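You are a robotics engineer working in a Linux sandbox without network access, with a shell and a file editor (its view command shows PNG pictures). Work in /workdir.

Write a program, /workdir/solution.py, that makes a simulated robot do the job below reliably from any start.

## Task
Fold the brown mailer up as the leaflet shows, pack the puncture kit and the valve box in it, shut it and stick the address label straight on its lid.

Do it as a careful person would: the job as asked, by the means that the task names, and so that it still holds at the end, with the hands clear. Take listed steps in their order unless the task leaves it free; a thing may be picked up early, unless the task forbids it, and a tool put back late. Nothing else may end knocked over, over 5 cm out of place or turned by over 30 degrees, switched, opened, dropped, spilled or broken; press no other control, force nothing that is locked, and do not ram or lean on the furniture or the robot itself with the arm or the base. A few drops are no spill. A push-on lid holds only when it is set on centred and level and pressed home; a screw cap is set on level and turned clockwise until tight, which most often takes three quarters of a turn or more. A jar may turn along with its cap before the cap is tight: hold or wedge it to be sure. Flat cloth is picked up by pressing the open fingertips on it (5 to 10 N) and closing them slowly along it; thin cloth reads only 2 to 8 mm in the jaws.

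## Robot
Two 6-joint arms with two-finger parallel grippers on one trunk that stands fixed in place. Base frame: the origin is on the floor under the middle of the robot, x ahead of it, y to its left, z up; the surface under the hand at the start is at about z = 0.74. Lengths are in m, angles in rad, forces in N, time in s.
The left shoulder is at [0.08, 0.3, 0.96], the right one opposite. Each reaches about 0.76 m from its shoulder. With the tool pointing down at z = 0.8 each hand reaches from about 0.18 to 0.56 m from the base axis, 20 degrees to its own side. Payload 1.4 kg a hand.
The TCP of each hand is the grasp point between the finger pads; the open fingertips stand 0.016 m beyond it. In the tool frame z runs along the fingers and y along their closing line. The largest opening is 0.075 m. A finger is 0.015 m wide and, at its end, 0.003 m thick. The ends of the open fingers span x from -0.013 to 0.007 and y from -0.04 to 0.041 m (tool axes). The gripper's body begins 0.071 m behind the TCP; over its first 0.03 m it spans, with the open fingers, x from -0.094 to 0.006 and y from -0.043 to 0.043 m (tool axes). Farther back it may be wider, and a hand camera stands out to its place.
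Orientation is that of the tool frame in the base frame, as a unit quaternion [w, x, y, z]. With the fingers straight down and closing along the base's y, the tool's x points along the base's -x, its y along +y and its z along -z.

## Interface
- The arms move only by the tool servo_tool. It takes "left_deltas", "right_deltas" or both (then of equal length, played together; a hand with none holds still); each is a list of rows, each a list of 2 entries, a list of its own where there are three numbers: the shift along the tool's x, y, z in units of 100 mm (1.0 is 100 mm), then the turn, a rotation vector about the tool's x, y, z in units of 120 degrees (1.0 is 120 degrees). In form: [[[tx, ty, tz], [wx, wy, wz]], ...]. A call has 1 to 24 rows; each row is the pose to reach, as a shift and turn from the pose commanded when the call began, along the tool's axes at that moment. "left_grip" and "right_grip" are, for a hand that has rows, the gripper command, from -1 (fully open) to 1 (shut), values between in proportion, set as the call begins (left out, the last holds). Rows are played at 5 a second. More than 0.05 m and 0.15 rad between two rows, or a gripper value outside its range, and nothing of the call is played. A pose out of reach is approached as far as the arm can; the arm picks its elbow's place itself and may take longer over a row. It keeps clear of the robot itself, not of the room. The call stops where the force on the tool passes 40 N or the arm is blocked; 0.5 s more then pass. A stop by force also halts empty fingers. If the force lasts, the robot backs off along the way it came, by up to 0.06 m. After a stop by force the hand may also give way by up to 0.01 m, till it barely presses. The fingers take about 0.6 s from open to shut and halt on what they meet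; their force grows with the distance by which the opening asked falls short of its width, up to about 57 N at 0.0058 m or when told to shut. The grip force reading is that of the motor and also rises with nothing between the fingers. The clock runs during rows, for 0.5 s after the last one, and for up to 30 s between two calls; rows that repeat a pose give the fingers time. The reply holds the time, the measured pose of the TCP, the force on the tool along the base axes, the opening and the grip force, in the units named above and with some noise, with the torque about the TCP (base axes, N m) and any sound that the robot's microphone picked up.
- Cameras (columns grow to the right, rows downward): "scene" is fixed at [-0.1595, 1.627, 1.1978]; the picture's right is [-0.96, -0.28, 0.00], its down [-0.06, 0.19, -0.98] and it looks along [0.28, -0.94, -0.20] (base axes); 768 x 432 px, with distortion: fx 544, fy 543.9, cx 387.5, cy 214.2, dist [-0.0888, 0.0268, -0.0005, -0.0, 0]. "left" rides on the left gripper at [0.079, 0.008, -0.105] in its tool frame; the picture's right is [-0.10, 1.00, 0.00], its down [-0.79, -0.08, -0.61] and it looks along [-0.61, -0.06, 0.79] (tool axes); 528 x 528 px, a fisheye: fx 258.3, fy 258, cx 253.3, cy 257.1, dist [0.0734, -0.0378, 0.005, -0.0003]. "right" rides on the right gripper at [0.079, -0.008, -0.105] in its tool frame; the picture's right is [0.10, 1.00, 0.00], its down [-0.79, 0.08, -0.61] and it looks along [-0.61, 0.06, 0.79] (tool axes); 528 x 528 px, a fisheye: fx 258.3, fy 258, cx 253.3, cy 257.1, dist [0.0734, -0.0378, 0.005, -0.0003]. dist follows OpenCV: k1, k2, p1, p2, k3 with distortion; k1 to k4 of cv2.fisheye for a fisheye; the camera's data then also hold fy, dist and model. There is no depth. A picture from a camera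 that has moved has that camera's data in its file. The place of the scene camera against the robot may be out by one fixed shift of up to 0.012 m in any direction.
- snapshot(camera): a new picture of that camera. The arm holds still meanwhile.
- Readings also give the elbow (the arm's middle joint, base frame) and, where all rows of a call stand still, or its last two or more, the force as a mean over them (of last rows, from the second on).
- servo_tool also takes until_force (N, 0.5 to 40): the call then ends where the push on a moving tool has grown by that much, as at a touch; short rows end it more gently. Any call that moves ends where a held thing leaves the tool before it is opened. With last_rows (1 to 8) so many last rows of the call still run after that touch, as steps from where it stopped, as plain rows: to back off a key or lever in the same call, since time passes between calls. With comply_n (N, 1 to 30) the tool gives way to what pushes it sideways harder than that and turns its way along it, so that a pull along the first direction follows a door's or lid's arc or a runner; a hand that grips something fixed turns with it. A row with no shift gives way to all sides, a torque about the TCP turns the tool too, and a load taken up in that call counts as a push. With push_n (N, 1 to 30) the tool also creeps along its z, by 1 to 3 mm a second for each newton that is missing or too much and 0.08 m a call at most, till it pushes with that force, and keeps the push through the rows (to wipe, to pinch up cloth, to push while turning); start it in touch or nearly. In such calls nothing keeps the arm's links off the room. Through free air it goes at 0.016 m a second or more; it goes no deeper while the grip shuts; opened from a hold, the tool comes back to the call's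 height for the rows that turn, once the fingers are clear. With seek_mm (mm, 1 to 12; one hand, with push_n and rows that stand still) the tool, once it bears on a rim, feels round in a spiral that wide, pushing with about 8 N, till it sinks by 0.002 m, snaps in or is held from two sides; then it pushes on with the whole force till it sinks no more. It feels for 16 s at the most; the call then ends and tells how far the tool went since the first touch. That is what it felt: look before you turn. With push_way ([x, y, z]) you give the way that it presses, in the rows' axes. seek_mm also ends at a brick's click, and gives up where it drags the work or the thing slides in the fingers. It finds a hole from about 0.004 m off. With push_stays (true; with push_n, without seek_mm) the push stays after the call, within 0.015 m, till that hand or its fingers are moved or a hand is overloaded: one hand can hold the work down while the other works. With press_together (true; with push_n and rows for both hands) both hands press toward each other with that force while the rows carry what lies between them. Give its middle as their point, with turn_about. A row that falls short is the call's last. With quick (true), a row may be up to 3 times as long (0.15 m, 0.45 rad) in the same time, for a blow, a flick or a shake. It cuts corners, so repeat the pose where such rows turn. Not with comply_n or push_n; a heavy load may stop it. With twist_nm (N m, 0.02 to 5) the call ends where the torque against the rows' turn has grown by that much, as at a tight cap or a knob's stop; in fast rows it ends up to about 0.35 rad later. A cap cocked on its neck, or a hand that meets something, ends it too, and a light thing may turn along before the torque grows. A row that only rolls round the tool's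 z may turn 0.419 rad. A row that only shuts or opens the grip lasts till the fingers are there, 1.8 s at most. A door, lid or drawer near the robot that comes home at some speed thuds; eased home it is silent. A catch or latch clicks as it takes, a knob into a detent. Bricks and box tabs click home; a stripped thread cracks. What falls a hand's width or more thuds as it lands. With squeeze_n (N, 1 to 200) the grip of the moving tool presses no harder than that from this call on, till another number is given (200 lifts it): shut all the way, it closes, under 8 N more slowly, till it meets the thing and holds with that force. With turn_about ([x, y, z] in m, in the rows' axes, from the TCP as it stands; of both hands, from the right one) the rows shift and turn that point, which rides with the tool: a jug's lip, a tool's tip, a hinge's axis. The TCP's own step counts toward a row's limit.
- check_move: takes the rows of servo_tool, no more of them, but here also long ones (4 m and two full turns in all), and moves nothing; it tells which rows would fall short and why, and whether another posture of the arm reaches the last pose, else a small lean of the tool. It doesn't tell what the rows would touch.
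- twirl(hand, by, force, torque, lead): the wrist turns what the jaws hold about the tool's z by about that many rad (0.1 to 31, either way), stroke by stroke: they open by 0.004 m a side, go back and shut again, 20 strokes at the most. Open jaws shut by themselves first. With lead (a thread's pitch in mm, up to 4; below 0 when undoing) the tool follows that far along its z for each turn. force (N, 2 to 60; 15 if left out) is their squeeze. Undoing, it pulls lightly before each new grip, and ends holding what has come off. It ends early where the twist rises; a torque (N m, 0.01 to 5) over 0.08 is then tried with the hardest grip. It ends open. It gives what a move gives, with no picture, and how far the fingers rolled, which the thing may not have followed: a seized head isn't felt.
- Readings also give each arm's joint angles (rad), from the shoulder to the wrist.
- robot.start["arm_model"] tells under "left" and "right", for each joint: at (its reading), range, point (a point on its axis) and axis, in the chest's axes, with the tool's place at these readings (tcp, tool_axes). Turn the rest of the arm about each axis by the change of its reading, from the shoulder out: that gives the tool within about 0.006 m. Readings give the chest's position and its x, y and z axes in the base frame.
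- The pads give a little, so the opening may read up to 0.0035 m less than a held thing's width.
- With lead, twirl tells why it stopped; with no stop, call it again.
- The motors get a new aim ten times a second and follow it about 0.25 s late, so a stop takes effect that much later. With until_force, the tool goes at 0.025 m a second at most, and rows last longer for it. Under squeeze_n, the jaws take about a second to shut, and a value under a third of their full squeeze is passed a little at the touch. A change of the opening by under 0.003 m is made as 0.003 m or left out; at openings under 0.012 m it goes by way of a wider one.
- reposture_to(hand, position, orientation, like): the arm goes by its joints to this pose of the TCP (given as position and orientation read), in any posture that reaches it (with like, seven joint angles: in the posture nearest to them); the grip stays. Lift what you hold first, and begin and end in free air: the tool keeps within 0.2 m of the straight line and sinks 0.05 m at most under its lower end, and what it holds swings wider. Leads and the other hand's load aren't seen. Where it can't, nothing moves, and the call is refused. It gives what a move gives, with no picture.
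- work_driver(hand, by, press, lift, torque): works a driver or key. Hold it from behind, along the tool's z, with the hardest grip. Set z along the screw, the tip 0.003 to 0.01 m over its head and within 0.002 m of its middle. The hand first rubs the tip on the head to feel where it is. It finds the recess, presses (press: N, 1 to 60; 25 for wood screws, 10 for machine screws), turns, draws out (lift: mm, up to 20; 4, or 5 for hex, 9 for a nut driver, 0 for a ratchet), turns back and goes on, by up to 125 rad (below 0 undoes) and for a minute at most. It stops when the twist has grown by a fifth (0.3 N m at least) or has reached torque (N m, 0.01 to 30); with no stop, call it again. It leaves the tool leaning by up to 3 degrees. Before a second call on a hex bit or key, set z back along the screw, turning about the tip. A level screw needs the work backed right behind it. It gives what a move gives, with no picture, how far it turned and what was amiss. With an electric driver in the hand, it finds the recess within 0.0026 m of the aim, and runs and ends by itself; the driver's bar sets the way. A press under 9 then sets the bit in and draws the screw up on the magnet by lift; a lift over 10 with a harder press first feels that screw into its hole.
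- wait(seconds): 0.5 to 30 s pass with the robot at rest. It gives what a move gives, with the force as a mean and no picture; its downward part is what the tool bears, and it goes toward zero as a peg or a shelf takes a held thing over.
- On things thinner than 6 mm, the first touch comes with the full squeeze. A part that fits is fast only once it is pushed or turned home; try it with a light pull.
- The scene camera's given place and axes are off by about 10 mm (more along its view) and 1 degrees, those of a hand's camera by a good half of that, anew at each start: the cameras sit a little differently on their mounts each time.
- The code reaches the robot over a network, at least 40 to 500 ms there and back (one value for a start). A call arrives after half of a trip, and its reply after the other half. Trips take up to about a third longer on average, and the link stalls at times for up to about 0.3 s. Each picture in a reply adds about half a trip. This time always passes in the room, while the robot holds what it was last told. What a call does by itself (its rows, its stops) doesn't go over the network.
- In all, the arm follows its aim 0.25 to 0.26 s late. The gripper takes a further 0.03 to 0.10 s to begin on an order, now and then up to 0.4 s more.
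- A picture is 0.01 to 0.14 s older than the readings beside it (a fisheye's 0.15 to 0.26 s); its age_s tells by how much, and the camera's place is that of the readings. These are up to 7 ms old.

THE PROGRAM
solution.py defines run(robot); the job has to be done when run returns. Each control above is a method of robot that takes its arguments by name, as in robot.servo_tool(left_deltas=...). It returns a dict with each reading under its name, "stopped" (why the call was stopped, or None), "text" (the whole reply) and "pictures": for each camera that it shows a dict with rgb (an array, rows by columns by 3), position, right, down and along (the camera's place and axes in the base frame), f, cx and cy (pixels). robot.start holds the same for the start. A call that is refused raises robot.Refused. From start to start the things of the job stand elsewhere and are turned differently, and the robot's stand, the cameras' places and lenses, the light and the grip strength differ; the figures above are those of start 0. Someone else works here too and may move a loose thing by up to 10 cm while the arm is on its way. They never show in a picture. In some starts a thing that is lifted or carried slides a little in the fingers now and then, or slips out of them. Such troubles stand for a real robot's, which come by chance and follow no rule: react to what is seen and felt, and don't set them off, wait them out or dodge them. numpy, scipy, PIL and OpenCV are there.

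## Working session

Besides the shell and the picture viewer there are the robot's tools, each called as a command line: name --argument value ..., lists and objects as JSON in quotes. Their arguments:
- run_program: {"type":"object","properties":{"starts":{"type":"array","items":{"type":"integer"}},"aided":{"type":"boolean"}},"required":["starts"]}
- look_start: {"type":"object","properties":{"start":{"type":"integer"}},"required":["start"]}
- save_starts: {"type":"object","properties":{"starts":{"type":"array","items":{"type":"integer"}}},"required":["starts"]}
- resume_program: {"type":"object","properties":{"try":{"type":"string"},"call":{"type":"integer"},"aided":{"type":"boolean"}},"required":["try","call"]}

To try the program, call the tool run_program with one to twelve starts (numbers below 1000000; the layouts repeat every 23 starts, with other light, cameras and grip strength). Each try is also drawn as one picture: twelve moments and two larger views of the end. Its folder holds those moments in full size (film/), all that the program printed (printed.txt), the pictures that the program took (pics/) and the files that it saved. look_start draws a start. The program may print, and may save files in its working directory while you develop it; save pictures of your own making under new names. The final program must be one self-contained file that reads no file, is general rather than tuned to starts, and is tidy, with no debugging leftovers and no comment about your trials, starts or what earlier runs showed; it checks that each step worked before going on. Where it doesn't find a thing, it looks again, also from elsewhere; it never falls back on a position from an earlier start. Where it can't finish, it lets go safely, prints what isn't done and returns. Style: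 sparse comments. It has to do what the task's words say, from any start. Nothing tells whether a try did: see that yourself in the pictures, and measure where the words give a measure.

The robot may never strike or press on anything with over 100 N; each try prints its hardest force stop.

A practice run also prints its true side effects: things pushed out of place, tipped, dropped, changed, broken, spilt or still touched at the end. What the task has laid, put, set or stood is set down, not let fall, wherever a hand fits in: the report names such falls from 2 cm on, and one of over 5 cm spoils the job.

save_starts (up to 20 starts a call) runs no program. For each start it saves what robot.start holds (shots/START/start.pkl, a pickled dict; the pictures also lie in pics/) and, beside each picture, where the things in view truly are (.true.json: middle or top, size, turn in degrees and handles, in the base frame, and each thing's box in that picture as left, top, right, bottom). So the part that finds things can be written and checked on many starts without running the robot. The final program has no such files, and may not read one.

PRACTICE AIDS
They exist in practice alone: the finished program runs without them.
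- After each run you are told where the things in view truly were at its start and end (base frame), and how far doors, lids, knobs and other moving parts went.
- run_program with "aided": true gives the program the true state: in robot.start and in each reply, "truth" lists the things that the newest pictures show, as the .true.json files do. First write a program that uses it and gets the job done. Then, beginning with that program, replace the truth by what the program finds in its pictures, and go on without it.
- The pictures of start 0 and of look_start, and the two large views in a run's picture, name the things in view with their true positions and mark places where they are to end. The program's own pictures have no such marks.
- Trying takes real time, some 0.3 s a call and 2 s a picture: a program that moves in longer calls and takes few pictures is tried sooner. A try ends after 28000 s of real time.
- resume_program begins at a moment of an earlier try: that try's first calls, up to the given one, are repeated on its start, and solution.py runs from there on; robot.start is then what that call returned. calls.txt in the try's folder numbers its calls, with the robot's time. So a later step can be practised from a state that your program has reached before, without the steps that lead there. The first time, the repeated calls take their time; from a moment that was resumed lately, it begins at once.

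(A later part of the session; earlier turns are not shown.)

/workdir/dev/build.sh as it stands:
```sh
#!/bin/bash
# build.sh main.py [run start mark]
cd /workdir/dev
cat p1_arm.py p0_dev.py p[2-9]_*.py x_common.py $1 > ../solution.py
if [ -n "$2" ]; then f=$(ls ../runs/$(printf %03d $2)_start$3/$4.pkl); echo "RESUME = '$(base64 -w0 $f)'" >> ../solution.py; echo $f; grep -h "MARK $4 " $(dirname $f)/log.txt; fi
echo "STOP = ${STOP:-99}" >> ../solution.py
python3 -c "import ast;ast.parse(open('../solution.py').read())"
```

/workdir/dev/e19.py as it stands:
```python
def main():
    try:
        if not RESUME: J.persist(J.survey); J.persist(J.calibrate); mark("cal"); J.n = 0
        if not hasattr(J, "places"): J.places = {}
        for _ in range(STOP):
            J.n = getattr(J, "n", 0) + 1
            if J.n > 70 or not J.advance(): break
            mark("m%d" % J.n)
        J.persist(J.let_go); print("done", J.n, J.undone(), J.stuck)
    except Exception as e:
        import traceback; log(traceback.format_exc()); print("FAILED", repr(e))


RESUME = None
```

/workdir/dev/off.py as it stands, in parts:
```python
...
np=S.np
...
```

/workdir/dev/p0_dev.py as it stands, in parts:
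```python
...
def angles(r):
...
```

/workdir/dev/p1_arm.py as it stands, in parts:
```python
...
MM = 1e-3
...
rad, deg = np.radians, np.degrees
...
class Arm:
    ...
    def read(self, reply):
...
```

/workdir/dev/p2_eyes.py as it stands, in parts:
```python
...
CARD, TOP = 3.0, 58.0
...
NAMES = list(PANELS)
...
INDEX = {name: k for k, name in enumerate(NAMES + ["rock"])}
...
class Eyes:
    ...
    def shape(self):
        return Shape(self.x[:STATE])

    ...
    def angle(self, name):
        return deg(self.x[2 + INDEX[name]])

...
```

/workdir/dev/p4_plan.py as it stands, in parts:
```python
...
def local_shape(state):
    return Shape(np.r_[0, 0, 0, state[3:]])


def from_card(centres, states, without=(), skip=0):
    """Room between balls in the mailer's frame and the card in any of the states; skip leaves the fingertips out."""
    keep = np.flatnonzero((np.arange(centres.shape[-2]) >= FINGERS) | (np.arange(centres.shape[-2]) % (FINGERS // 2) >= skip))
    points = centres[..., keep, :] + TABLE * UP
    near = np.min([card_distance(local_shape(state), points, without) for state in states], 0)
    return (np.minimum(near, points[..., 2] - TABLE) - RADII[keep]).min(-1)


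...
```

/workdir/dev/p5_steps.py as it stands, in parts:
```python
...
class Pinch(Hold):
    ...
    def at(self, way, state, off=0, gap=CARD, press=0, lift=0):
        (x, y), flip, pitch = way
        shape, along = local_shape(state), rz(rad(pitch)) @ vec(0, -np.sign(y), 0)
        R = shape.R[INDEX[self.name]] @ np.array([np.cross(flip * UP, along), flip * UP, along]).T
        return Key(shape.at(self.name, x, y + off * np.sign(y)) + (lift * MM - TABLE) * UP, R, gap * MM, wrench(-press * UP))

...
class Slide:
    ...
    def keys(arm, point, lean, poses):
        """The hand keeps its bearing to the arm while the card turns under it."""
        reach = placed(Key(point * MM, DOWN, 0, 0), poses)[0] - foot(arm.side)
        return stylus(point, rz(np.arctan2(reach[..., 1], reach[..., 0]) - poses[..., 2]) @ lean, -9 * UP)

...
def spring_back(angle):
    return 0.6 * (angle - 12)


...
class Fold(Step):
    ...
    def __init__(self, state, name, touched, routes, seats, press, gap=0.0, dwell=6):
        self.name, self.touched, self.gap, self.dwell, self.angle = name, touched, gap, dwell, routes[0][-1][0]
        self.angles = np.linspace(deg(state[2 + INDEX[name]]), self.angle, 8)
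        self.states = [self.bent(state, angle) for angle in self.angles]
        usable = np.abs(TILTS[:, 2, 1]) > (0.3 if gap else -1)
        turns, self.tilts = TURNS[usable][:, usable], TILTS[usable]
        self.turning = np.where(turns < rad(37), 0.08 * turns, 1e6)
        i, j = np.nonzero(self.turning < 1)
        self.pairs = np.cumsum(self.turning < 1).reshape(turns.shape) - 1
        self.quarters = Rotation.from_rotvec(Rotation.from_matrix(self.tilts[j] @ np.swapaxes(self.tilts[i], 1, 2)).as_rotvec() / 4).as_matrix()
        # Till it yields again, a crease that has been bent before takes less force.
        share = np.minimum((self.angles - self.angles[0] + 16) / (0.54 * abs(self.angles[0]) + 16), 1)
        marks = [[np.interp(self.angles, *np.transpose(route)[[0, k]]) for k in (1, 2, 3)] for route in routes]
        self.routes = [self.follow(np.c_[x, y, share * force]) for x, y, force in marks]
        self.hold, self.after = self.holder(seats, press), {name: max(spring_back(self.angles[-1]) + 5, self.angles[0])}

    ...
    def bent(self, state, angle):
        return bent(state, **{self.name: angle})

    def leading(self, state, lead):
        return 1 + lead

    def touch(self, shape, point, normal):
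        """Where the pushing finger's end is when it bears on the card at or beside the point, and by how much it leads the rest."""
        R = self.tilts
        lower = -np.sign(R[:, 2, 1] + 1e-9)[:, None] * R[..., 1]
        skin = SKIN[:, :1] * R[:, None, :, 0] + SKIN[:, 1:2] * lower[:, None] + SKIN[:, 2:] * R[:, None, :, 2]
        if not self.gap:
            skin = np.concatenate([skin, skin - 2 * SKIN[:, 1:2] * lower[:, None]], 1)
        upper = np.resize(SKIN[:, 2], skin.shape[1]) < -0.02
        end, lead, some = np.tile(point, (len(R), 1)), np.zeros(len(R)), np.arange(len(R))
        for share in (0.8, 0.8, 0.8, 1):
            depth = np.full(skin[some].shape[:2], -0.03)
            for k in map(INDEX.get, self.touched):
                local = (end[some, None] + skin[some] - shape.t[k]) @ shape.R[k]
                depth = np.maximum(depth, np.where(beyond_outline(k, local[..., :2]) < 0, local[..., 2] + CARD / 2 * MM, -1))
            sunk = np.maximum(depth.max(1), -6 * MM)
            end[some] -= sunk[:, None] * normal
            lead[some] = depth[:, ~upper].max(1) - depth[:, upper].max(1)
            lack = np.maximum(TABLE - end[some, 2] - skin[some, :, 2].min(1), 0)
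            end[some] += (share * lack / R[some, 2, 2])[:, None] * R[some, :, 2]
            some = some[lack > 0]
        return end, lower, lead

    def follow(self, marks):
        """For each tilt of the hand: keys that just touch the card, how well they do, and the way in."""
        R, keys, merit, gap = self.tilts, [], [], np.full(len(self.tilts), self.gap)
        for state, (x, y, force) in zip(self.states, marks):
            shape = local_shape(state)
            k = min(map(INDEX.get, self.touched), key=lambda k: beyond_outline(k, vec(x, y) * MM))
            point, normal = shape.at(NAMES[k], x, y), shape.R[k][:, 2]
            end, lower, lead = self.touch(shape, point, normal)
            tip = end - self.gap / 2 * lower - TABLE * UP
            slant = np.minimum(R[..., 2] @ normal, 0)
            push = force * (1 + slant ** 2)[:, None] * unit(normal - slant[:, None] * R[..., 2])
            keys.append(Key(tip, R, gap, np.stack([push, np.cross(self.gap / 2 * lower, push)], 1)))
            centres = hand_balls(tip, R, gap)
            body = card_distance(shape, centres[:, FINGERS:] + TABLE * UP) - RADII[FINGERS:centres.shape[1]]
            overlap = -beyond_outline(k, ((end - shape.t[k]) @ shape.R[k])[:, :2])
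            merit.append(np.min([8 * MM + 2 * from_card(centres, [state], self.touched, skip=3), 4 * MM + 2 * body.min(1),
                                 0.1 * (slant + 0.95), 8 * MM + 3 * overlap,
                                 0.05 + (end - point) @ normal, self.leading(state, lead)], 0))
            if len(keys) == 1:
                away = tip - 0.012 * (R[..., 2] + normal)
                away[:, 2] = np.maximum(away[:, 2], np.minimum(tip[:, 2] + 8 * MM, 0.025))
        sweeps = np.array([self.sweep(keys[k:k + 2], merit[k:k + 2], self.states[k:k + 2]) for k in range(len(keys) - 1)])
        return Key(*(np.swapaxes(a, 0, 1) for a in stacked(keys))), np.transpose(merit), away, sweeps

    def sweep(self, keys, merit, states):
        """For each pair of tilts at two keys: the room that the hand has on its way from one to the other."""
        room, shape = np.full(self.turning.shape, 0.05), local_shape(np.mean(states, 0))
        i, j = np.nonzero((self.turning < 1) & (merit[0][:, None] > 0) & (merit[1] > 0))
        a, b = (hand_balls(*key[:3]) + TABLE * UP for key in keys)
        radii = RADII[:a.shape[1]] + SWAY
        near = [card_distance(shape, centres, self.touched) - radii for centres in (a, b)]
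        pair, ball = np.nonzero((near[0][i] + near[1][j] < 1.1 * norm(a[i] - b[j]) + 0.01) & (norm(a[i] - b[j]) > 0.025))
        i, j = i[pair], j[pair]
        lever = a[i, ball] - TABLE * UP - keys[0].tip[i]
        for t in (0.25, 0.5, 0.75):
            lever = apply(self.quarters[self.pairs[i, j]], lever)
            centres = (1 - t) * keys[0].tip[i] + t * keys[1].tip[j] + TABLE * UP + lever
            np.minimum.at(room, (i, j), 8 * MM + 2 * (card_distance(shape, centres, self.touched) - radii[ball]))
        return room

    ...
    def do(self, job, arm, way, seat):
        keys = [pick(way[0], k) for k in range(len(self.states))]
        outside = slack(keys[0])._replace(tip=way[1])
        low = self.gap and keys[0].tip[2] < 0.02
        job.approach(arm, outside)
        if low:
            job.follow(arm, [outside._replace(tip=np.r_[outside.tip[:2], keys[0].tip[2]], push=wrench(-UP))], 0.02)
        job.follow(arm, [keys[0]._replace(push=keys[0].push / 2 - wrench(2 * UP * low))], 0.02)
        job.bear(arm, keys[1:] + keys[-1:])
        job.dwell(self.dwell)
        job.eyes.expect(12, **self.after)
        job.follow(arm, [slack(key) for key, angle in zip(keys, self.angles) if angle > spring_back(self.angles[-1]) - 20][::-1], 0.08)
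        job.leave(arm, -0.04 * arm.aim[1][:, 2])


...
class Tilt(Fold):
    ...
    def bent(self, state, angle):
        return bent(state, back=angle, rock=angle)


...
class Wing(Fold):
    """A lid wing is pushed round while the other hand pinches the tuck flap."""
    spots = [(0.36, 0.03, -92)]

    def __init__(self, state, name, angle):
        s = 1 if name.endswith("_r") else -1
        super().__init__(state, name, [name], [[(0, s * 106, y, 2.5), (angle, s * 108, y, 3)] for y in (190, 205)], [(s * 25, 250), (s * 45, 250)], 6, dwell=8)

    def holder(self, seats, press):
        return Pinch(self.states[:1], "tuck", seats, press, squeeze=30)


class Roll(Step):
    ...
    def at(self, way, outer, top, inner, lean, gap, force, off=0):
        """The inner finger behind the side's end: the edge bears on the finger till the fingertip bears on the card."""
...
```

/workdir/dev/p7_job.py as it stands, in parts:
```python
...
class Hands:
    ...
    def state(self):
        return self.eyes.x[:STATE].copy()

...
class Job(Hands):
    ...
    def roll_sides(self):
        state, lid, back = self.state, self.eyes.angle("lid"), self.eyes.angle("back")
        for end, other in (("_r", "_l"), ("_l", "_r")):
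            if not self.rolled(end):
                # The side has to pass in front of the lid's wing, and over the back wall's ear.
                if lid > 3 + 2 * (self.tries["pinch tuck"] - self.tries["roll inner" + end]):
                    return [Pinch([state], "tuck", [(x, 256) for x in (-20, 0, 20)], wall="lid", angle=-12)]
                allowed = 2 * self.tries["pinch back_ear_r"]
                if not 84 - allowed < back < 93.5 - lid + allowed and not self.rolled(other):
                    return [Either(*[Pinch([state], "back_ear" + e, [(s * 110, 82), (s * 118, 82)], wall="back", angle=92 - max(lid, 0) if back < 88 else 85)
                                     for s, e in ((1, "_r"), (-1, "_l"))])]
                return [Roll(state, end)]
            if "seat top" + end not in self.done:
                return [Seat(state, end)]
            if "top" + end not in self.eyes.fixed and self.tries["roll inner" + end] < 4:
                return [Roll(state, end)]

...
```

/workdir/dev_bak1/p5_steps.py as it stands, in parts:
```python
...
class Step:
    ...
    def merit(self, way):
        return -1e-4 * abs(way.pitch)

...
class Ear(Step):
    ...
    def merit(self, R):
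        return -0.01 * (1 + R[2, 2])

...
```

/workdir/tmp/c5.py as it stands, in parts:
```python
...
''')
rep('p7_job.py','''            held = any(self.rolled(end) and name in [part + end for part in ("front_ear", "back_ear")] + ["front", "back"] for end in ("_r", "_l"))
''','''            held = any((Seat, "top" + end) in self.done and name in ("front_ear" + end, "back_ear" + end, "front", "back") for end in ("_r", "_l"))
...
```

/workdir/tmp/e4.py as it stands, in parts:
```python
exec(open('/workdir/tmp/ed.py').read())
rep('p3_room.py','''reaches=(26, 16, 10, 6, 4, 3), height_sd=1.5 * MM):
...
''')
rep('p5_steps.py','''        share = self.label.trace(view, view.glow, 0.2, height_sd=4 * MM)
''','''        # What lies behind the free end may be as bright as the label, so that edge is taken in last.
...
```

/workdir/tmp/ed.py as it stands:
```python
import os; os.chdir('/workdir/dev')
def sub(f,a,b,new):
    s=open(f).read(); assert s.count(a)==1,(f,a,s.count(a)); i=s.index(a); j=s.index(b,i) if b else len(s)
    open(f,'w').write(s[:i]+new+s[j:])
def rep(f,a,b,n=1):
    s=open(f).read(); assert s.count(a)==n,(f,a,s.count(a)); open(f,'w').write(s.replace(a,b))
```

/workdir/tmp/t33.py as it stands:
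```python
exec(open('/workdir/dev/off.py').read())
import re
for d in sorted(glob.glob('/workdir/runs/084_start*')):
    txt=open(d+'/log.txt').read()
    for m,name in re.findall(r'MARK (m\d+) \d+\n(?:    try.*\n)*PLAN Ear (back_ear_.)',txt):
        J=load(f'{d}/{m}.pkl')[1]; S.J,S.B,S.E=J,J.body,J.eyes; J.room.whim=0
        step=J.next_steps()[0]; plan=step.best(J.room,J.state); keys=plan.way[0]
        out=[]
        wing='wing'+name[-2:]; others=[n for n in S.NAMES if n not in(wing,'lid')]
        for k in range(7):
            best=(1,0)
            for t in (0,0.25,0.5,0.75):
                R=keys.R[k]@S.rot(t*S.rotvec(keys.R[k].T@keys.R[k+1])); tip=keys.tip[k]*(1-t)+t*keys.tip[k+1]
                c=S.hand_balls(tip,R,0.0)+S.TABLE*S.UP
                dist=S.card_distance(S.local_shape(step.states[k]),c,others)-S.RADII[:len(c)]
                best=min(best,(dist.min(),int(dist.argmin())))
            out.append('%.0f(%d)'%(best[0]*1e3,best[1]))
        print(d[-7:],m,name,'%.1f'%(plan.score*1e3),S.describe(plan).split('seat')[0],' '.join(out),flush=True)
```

```bash
cd /workdir/dev; cp -r /workdir/dev /workdir/dev_bak16; cat > /workdir/tmp/e5.py <<'EOF'
exec(open('/workdir/tmp/ed.py').read())
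f='p5_steps.py'
# sense
rep(f,'''        self.angles = np.linspace(deg(state[2 + INDEX[name]]), self.angle, 8)
''','''        self.angles, self.sense = np.linspace(deg(state[2 + INDEX[name]]), self.angle, 8), np.sign(self.angle)
''')
rep(f,'''        share = np.minimum((self.angles - self.angles[0] + 16) / (0.54 * abs(self.angles[0]) + 16), 1)
        marks = [[np.interp(self.angles, *np.transpose(route)[[0, k]]) for k in (1, 2, 3)] for route in routes]
''','''        share = np.minimum((np.abs(self.angles - self.angles[0]) + 16) / (0.54 * abs(self.angles[0]) + 16), 1)
        marks = [[np.interp(self.angles, *np.transpose(sorted(route))[[0, k]]) for k in (1, 2, 3)] for route in routes]
''')
rep(f,'''{name: max(spring_back(self.angles[-1]) + 5, self.angles[0])}''','''{name: max(spring_back(self.angle) + 5, self.angles[0]) * (self.sense > 0)}''')
rep(f,'''< 0, local[..., 2] + CARD / 2 * MM, -1))''','''< 0, self.sense * local[..., 2] + CARD / 2 * MM, -1))''')
rep(f,'''shape.at(NAMES[k], x, y), shape.R[k][:, 2]''','''shape.at(NAMES[k], x, y), self.sense * shape.R[k][:, 2]''')
rep(f,'''if angle > spring_back(self.angles[-1]) - 20][::-1], 0.08)''','''if self.sense * (angle - self.after[self.name]) > -25][::-1], 0.08)''')
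rep(f,'''    def leading(self, state, lead):
        return 1 + lead
''','''    def extremes(self, state):
        """The shapes between which the mailer may be when it is meant to be in the state."""
        return [state]

    def leading(self, state, lead):
        return 1 + lead
''')
rep(f,'''from_card(centres, [state], self.touched, skip=3), 4 * MM''','''from_card(centres, self.extremes(state), self.touched, skip=3), 4 * MM''')
rep(f,'''        sweeps = np.array([self.sweep(keys[k:k + 2], merit[k:k + 2], self.states[k:k + 2]) for k in range(len(keys) - 1)])
''','''        sweeps = np.array([np.min([self.sweep(keys[k:k + 2], merit[k:k + 2], state) for state in self.extremes(np.mean(self.states[k:k + 2], 0))], 0)
                           for k in range(len(keys) - 1)])
''')
rep(f,'''    def sweep(self, keys, merit, states):''','''    def sweep(self, keys, merit, state):''')
rep(f,'''local_shape(np.mean(states, 0))''','''local_shape(state)''')
rep(f,'''    def leading(self, state, lead):
        return np.maximum(0.012 + 2 * lead''','''    def extremes(self, state):
        """At first the push may take the wall along, till it stands upright."""
        ear, wall = (deg(state[2 + INDEX[name]]) for name in (self.name, self.wall))
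        return [state] + [bent(state, **{self.wall: min(wall + 14, 91)})] * int(ear < 100 and wall < 89)

    def leading(self, state, lead):
        return np.maximum(0.012 + 2 * lead''')
rep(f,'''    """A lid wing is pushed round while the other hand pinches the tuck flap."""''','''    """A lid wing is pushed round, or back again, while the other hand pinches the tuck flap."""''')
rep('p7_job.py','''                if lid > 3 + 2 *''','''                wing = self.eyes.angle("wing" + end)
                if wing > 12 + 4 * self.tries["wing wing" + end]:
                    return [Wing(state, "wing" + end, -min(25 + 0.55 * wing, 70))]
                if lid > 3 + 2 *''')
EOF
python3 /workdir/tmp/e5.py; ./build.sh e19.py; cd /workdir/tmp; sed -i 's/084_start\*/08[45]_start*/; s/(back_ear_.)/(\\w+_ear_r)/' t33.py; sed -i "s/    for m,name in re.findall/    for m,name in re.findall/; s/        out=\[\]/        out=[]; old=re.search(r'MARK '+m+r' \\\\d+\\\\n(?:    try.*\\\\n)*PLAN Ear \\\\S+ (\\\\S+)',txt)[1]/; s/print(d\[-7:\],m,name,/print(d[-7:],m,name,old,'->',/" t33.py; time python3 t33.py
```

```text
start24 m8 front_ear_r 16.0 -> 16.0 30/20/30 60/40/30 60/20/30 60/20/30  117(28) 104(28) 69(28) 50(28) 43(28) 42(28) 24(28)
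start24 m11 back_ear_r 15.0 -> 15.0 60/-20/45 90/0/30 90/0/45 60/0/45  45(41) 22(37) 12(34) 9(34) 14(28) 11(28) 10(28)
start24 m12 front_ear_r 25.1 -> 25.3 60/0/30 60/0/30 60/0/30 60/0/30  56(31) 48(31) 39(31) 31(31) 25(28) 18(28) 14(28)
start24 m13 back_ear_r 25.0 -> 25.3 30/-20/30 30/-20/30 30/-20/30 30/-20/45  43(0) 38(5) 32(37) 22(37) 20(37) 23(37) 14(37)
start28 m12 front_ear_r 23.8 -> 23.8 120/40/45 90/20/30 90/20/30 90/20/30  83(12) 63(12) 46(12) 33(12) 27(12) 26(12) 30(12)
start28 m16 back_ear_r 10.5 -> 10.4 150/40/30 120/40/45 120/40/45 120/40/15  28(31) 46(10) 39(11) 29(11) 16(12) 11(25) 19(25)
start29 m11 front_ear_r 18.9 -> 18.9 60/-20/45 30/-20/30 30/-20/30 30/-20/30  78(28) 75(28) 74(34) 61(34) 49(31) 42(28) 39(28)
start29 m14 back_ear_r 14.1 -> 13.8 150/40/30 120/40/30 60/0/45 30/-20/45  36(37) 29(31) 28(28) 44(10) 46(7) 39(31) 21(31)
start33 m9 front_ear_r 24.7 -> 24.7 30/-20/45 30/-20/45 30/-20/30 30/-20/30  124(31) 110(9) 81(34) 63(34) 50(31) 43(28) 40(28)
start33 m12 back_ear_r 15.0 -> 15.0 90/0/15 60/-20/30 30/-20/45 30/-20/45  10(39) 33(37) 24(37) 24(37) 46(0) 41(4) 23(31)
start34 m6 front_ear_r 24.8 -> 24.8 30/-20/45 30/-20/45 30/-20/45 30/-20/45  120(31) 105(9) 90(9) 78(31) 66(31) 57(28) 41(28)
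start34 m9 back_ear_r 16.6 -> 16.6 60/-20/45 60/-20/45 60/-20/45 30/-20/45  46(0) 46(0) 45(5) 38(34) 35(34) 40(31) 21(31)
start36 m7 front_ear_r 24.1 -> 24.1 -150/40/-45 -150/40/-45 -150/40/-45 -150/40/-30  126(13) 109(14) 94(18) 83(35) 75(35) 60(35) 57(35)
start36 m10 back_ear_r 14.5 -> 14.5 60/-20/30 60/-20/30 30/-20/45 30/-20/45  26(41) 32(37) 24(37) 24(37) 47(0) 42(7) 24(31)
start37 m7 front_ear_r 17.9 -> 17.9 30/20/30 60/40/30 60/20/30 60/0/30  126(0) 112(0) 89(28) 71(28) 38(28) 27(28) 27(28)
start37 m11 back_ear_r 17.0 -> 17.0 60/-20/45 60/-20/30 30/-20/45 30/-20/45  37(37) 27(37) 27(37) 44(0) 47(2) 40(4) 27(31)
start38 m10 front_ear_r 14.4 -> 14.4 30/20/30 60/40/30 60/20/30 60/0/30  127(0) 113(0) 85(28) 67(28) 34(28) 23(28) 24(28)
start38 m12 back_ear_r 17.9 -> 17.9 60/-20/45 60/-20/45 60/-20/45 30/-20/45  47(0) 46(0) 44(0) 36(34) 18(31) 13(31) 28(31)
start40 m8 front_ear_r 13.7 -> 13.7 -150/-20/-30 -150/0/-30 -150/0/-30 -150/20/0  128(13) 114(13) 104(13) 94(13) 87(13) 54(41) 36(41)
start40 m13 back_ear_r 16.5 -> 16.5 60/-20/45 60/-20/45 60/-20/45 30/-20/45  46(0) 46(0) 45(0) 37(34) 19(31) 15(31) 29(31)
start41 m10 front_ear_r 17.2 -> 17.2 60/0/30 90/20/30 90/20/30 90/20/30  82(28) 65(12) 48(12) 35(12) 29(12) 28(12) 32(25)
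start41 m13 back_ear_r 18.3 -> 18.1 150/40/45 120/20/45 60/20/30 60/20/30  44(34) 34(31) 31(31) 40(10) 40(11) 30(12) 17(12)
start46 m17 front_ear_r 20.1 -> 20.1 150/40/-30 150/40/-30 150/40/-30 150/40/0  124(13) 109(13) 96(13) 87(13) 81(13) 52(26) 26(26)
start46 m20 back_ear_r 15.0 -> 14.9 60/-20/30 90/0/30 90/20/45 60/0/45  16(41) 20(37) 11(34) 9(34) 22(28) 12(28) 11(28)
start48 m7 front_ear_r 22.9 -> 22.9 -150/-20/-45 -150/0/-45 -150/20/-30 -150/40/-30  122(13) 106(13) 95(14) 73(35) 65(35) 54(35) 50(35)
start48 m12 back_ear_r 16.8 -> 16.8 90/20/30 60/-20/45 60/-20/45 30/-20/45  18(37) 46(0) 45(5) 38(37) 21(34) 17(34) 20(31)
start47 m8 front_ear_r 13.2 -> 13.2 60/0/30 90/20/30 90/20/30 90/20/30  67(28) 49(28) 31(28) 20(28) 13(12) 12(12) 16(12)
start47 m11 back_ear_r 15.1 -> 15.1 90/20/45 60/-20/45 60/-20/45 30/-20/45  22(37) 46(0) 45(5) 38(34) 35(34) 39(31) 21(31)
start49 m13 front_ear_r 24.3 -> 24.3 60/20/45 60/20/45 60/20/45 60/20/45  128(0) 113(0) 100(0) 89(11) 81(11) 78(12) 56(28)
start49 m16 back_ear_r 15.6 -> 15.5 150/40/45 150/40/45 120/40/45 120/40/15  46(9) 31(10) 26(10) 28(11) 16(12) 10(25) 21(26)
start50 m9 front_ear_r 23.7 -> 23.7 60/40/30 60/40/30 60/20/30 60/0/30  126(28) 111(28) 74(28) 56(28) 25(28) 13(28) 13(28)
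start50 m12 back_ear_r 14.4 -> 14.4 60/-20/45 60/-20/30 30/-20/45 30/-20/45  45(8) 32(37) 24(37) 24(37) 47(0) 40(4) 24(31)
start52 m12 front_ear_r 21.1 -> 21.1 60/-20/45 60/0/45 60/0/45 60/0/45  77(28) 74(28) 69(28) 55(28) 41(28) 33(28) 32(28)
start52 m15 back_ear_r 16.4 -> 16.4 120/0/30 120/0/30 90/0/45 30/-20/45  25(37) 10(37) 7(37) 11(34) 16(31) 17(31) 23(31)
start53 m10 front_ear_r 22.7 -> 22.7 0/-20/45 0/-20/45 0/-20/45 0/-20/30  128(0) 116(0) 103(0) 94(0) 91(0) 91(0) 86(31)
start53 m13 back_ear_r 15.8 -> 15.8 60/-20/45 60/-20/45 60/-20/45 30/-20/45  47(0) 46(0) 45(0) 35(34) 18(31) 13(31) 27(31)
start54 m11 front_ear_r 13.9 -> 13.9 30/40/30 60/40/15 60/40/15 60/20/30  97(28) 78(28) 69(28) 61(28) 41(28) 34(28) 17(28)
start54 m14 back_ear_r 17.9 -> 17.9 60/-20/45 60/-20/45 60/-20/45 30/-20/45  40(41) 45(0) 44(5) 37(37) 19(34) 15(34) 18(31)
start55 m10 front_ear_r 24.3 -> 24.3 30/-20/45 60/0/45 60/0/45 60/0/45  104(28) 84(28) 69(28) 55(28) 42(28) 34(28) 33(28)
start55 m14 back_ear_r 17.6 -> 17.6 90/0/45 60/-20/30 30/-20/45 30/-20/45  46(5) 36(37) 32(37) 43(0) 46(1) 38(31) 20(31)
start58 m12 front_ear_r 18.2 -> 18.2 -150/-20/-30 -120/-20/-30 -120/0/-30 -150/40/-30  127(13) 113(13) 88(41) 68(41) 65(41) 61(35) 64(35)
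start58 m15 back_ear_r 12.6 -> 12.6 60/-20/30 60/-20/30 30/-20/45 30/-20/45  32(37) 27(37) 28(37) 45(0) 47(2) 41(4) 28(31)
start61 m10 front_ear_r 19.3 -> 19.3 60/40/30 60/40/30 60/20/30 60/0/30  125(28) 110(28) 74(28) 56(28) 25(28) 14(28) 14(28)
start61 m14 back_ear_r 18.3 -> 18.3 90/0/45 60/-20/30 60/-20/30 30/-20/45  46(37) 37(37) 23(37) 16(37) 13(34) 17(34) 22(31)
start62 m6 front_ear_r 21.5 -> 21.5 -120/-20/-30 -150/20/-30 -150/40/-30 -150/40/-30  128(13) 106(35) 87(35) 67(35) 57(35) 56(35) 59(35)
start62 m10 back_ear_r 18.3 -> 18.3 60/-20/45 60/-20/45 30/-20/45 30/-20/45  46(0) 46(0) 45(0) 43(0) 47(2) 40(4) 24(31)
start65 m9 front_ear_r 14.1 -> 14.1 -150/-20/-30 -150/20/-30 -150/20/-30 -150/40/-15  126(13) 109(35) 94(35) 86(35) 84(35) 55(35) 46(35)
start65 m13 back_ear_r 10.7 -> 10.3 90/0/30 120/40/30 90/40/30 60/20/30  14(37) 16(37) 28(11) 45(0) 43(11) 33(12) 20(12)
start71 m7 front_ear_r 14.7 -> 14.7 60/-20/45 90/20/15 90/20/15 90/20/15  46(28) 33(28) 25(12) 15(12) 13(12) 13(12) 17(12)
start71 m12 back_ear_r 18.2 -> 18.2 60/-20/45 60/-20/45 60/-20/45 30/-20/30  39(41) 46(0) 45(5) 38(37) 21(34) 15(34) 15(31)
real	3m11.501s
user	3m7.385s
sys	0m3.448s
```

```bash
cd /workdir/dev; grep -n "extremes" p5_steps.py | head -3; sed -n '/^def box_colour/,/^def find_label/p' p6_survey.py; sed -n '/^class Room/,$p' p3_room.py
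```

```text
289:    def extremes(self, state):
333:            merit.append(np.min([8 * MM + 2 * from_card(centres, self.extremes(state), self.touched, skip=3), 4 * MM + 2 * body.min(1),
339:        sweeps = np.array([np.min([self.sweep(keys[k:k + 2], merit[k:k + 2], state) for state in self.extremes(np.mean(self.states[k:k + 2], 0))], 0)
def box_colour(view, name):
    return np.clip(BOXES[name][1] * view.red, 0, 0.35)


def find_box(views, name, table):
    """The box from the view that shows it best; glare may leave no more of its colour than an outline."""
    size, best = BOXES[name][0], (0, None)
    for view in views:
        colour = box_colour(view, name)
        pixels = np.argwhere(colour > 0.12)[:, ::-1]
        points = view.on_level(pixels, TABLE + size[2] / 2)
        keep = view.inside(pixels) & (table.distance(points) < 0.02)
        pixels, points, mask = pixels[keep], points[keep], np.zeros(colour.shape, np.uint8)
        mask[pixels[:, 1], pixels[:, 0]] = 1
        parts = cv2.connectedComponents(cv2.dilate(mask, np.ones((5, 5))))[1][pixels[:, 1], pixels[:, 0]]
        for part in np.flatnonzero(np.bincount(parts) > 40):
            centre, sides, angle = cv2.minAreaRect(np.float32(points[parts == part, :2]))
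            if 0.7 * size[0] < max(sides) < 1.7 * size[0] and 0.6 * size[1] < min(sides) < 2 * size[1]:
                block = Block(*centre, rad(angle + 90 * (sides[1] > sides[0])), size)
                share = block.trace(view, colour, 0.05, (10, 6, 4, 3))
                merit = (share - 0.57) / norm(block.centre - view.p) ** 2
                if merit > best[0]:
                    best = merit, block
    log("  box", name, best[0])  # DEV
    return best[1]


def find_label(views, table):
class Room:
    """What the arms must stay clear of, and ways round it."""
    # By what share chance may sway the choice among plans, so that one that has failed isn't made again.
    whim, chance = 0, np.random.default_rng(0)
    # A pose of the mailer at which the next step keeps failing.
    shunned = None

    def __init__(self, body, eyes):
        self.body, self.eyes = body, eyes
        self.blocks = {}
        self.table = Block(0.5, 0, 0, (0.7, 1, 0))

    def without(self, *names):
        room = copy(self)
        room.blocks = {name: block for name, block in self.blocks.items() if name not in names}
        return room

    def swayed(self, scores):
        return scores - np.maximum(scores, 0) * self.whim * self.chance.random(np.shape(scores))

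    def on_table(self, points):
        """How far the points are inside the table's edge."""
        return (self.table.half - np.abs((points - self.table.centre) @ rz(self.table.yaw)))[..., :2].min(-1)

    def set_off(self, view, hide=True):
        """Mark where the view has bare table behind the mailer, and what other things may hide."""
        view.backdrop = np.zeros_like(view.clear)
        cv2.fillPoly(view.backdrop, [np.int32(view.project(self.table.outline(0.015)))], 1)
        for name, block in [("shelf", SHELF), *self.blocks.items()]:
            view.paint(view.clear if hide and name in ("shelf", "feeder") else view.backdrop, block.frame())
        return view

    def other(self, arm):
        return self.body.arms[arm.side > 0]

    def standing(self, arm):
        return balls(arm.side, np.array([inverse(arm.side, *pose) for pose in (arm.aim, arm.command)]), arm.gap)

    def free(self, centres):
        """Room between the balls and everything but the mailer, the other arm and, for fingers, the table."""
        room = SHELF.distance(centres) - SHELF_MARGIN
        room[..., FINGERS:] = np.minimum(room, centres[..., 2] - TABLE)[..., FINGERS:]
        room[..., 0] = np.minimum(room[..., 0], self.on_table(centres[..., 0, :]) + 0.02 + 10 * np.maximum(centres[..., 0, 2] - TABLE - 8 * MM, 0))
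        for block in self.blocks.values():
            room = np.minimum(room, block.distance(centres))
        return (room - RADII).min(-1)

    def clearance(self, arm, q, gap):
        centres, shapes = balls(arm.side, q, gap), self.eyes.shapes
        near = np.min([centres[..., 2] - TABLE] + [card_distance(shape, centres) for shape in shapes], 0) - RADII
        room = [near.min(-1), self.free(centres), apart(centres, self.standing(self.other(arm)))]
        if arm.cargo is not None:
            tip, R = forward(arm.side, q)
            points = tip[..., None, :] + arm.cargo @ np.swapaxes(R, -1, -2)
            room += [card_distance(shapes[0], points).min(-1)] + [block.distance(points).min(-1) for block in self.blocks.values()]
        return np.min(room, 0)

    def home(self, arm):
        return vec(0.27, 0.34 * arm.side, 0.97), DOWN

    def way_out(self, arm, q, gap):
        """Joint angles, a short step apart, that lead from a tight place toward free air."""
        first, way = forward(arm.side, q)[0], [q]
        for _ in range(14):
            tip, R = forward(arm.side, way[-1])
            tips = tip + 0.01 * unit(self.chance.normal(size=(150, 3)))
            q = inverse(arm.side, tips, Rotation.from_rotvec(self.chance.normal(0, 0.04, (150, 3))).as_matrix() @ R)
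            way.append(q[np.argmax(np.minimum(self.clearance(arm, q, gap), 0.3 * leeway(q)) + 0.15 * norm(tips - first))])
        return way[2::2]

    def route(self, arm, goal, gap, margin=0.018, detours=0):
        """Joint angles along a short way to the goal that keeps clear; it may be tight only near its ends."""
        side, poses = arm.side, [arm.aim, goal, self.home(arm)]
        for (tip, R), length in product(poses[:2], (0.03, 0.07, 0.13, 0.22)):
            back = unit((foot(side) - tip) * vec(1, 1, 0))
            for way in (UP, -R[:, 2], unit(UP + back), unit(UP - self.eyes.shape.R[0][:, 1]), unit(vec(0, side, 0.4)), unit(UP - back)):
                poses.append((tip + length * way, R))
            poses.append((tip + length * UP + 0.3 * length * back, tool(deg(np.arctan2(-back[1], -back[0])), 25)))
        nodes = np.array([inverse(side, *pose) for pose in poses])
        if detours:
            more = nodes[self.chance.integers(2, size=400)] + self.chance.normal(size=(400, 6)) * self.chance.uniform(0.05, 0.45, (400, 1))
            nodes = np.vstack([nodes, more[self.clearance(arm, more, gap) > margin][:detours], *[self.way_out(arm, q, gap) for q in nodes[:2]]])
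        nodes = np.vstack([nodes[:2], nodes[2:][leeway(nodes[2:]) > 0.03]])
        ends = balls(side, nodes[:2], gap)
        tight = self.clearance(arm, nodes[:2], gap) - 1.5 * MM
        marks = balls(side, nodes, gap)[:, [0, FINGERS - 1, FINGERS + 15, -12]]
        lengths = norm(marks[:, None] - marks[None]).max(-1) + 0.02 * norm(nodes[:, None] - nodes[None])

        def steps(i, j):
            return nodes[i] + np.linspace(0, 1, int(lengths[i, j] / 0.008) + 2)[1:, None] * (nodes[j] - nodes[i])

        def lack(i, j):
            q = steps(i, j)
            gone = norm(balls(side, q, gap)[:, None, :FINGERS] - ends[None, :, :FINGERS]).max(-1)
            needed = np.minimum(margin, (tight + 0.12 * gone).min(1))
            return max(0, (needed - self.clearance(arm, q, gap)).max())

        queue, reached = [(0, 0, False, [0])], set()
        while True:
            _, cost, checked, way = heappop(queue)
            if way[-1] in reached:
                continue
            if not checked and len(way) > 1:
                cost += 100 * lack(*way[-2:])
                heappush(queue, (cost + lengths[way[-1], 1], cost, True, way))
                continue
            if way[-1] == 1:
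                log("   route", way, "cost %.2f" % cost, "tight", tight * 1e3, "DETOUR" * bool(detours))  # DEV
                legs = list(zip(way, way[1:]))
                short = max(lack(*leg) for leg in legs)
                if not detours and short > 0.006:
                    return self.route(arm, goal, gap, margin, 40)
                if short > 0.012 and tight[1] < min(tight[0], 0.04):
                    raise Snag(f"the {arm.name} hand has no clear way")
                return np.vstack([steps(*leg) for leg in legs])
            reached.add(way[-1])
            for j in set(range(len(nodes))) - reached:
                onward = cost + lengths[way[-1], j] + 0.02
                heappush(queue, (onward + lengths[j, 1], onward, False, way + [j]))

    def go(self, arm, tip, R, gap=None, speed=0.14):
        """Take the hand to a pose through free air, opening it to gap once it is clear of things."""
        def roomy(q):
            return np.minimum(self.clearance(arm, q, arm.gap), self.clearance(arm, q, gap)) > 0.014

        if gap is not None and abs(gap - arm.gap) > 4 * MM and not roomy(inverse(arm.side, *arm.aim)):
            way = self.route(arm, self.home(arm), arm.gap)
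            self.body.play({arm: list(zip(*forward(arm.side, way[:roomy(way).argmax() + 1])))}, speed)
        way = self.route(arm, (tip, R), arm.gap if gap is None else gap)
        self.body.play({arm: list(zip(*forward(arm.side, way)))}, speed, None if gap is None else {arm: 1 - 2 * gap / WIDE})
```

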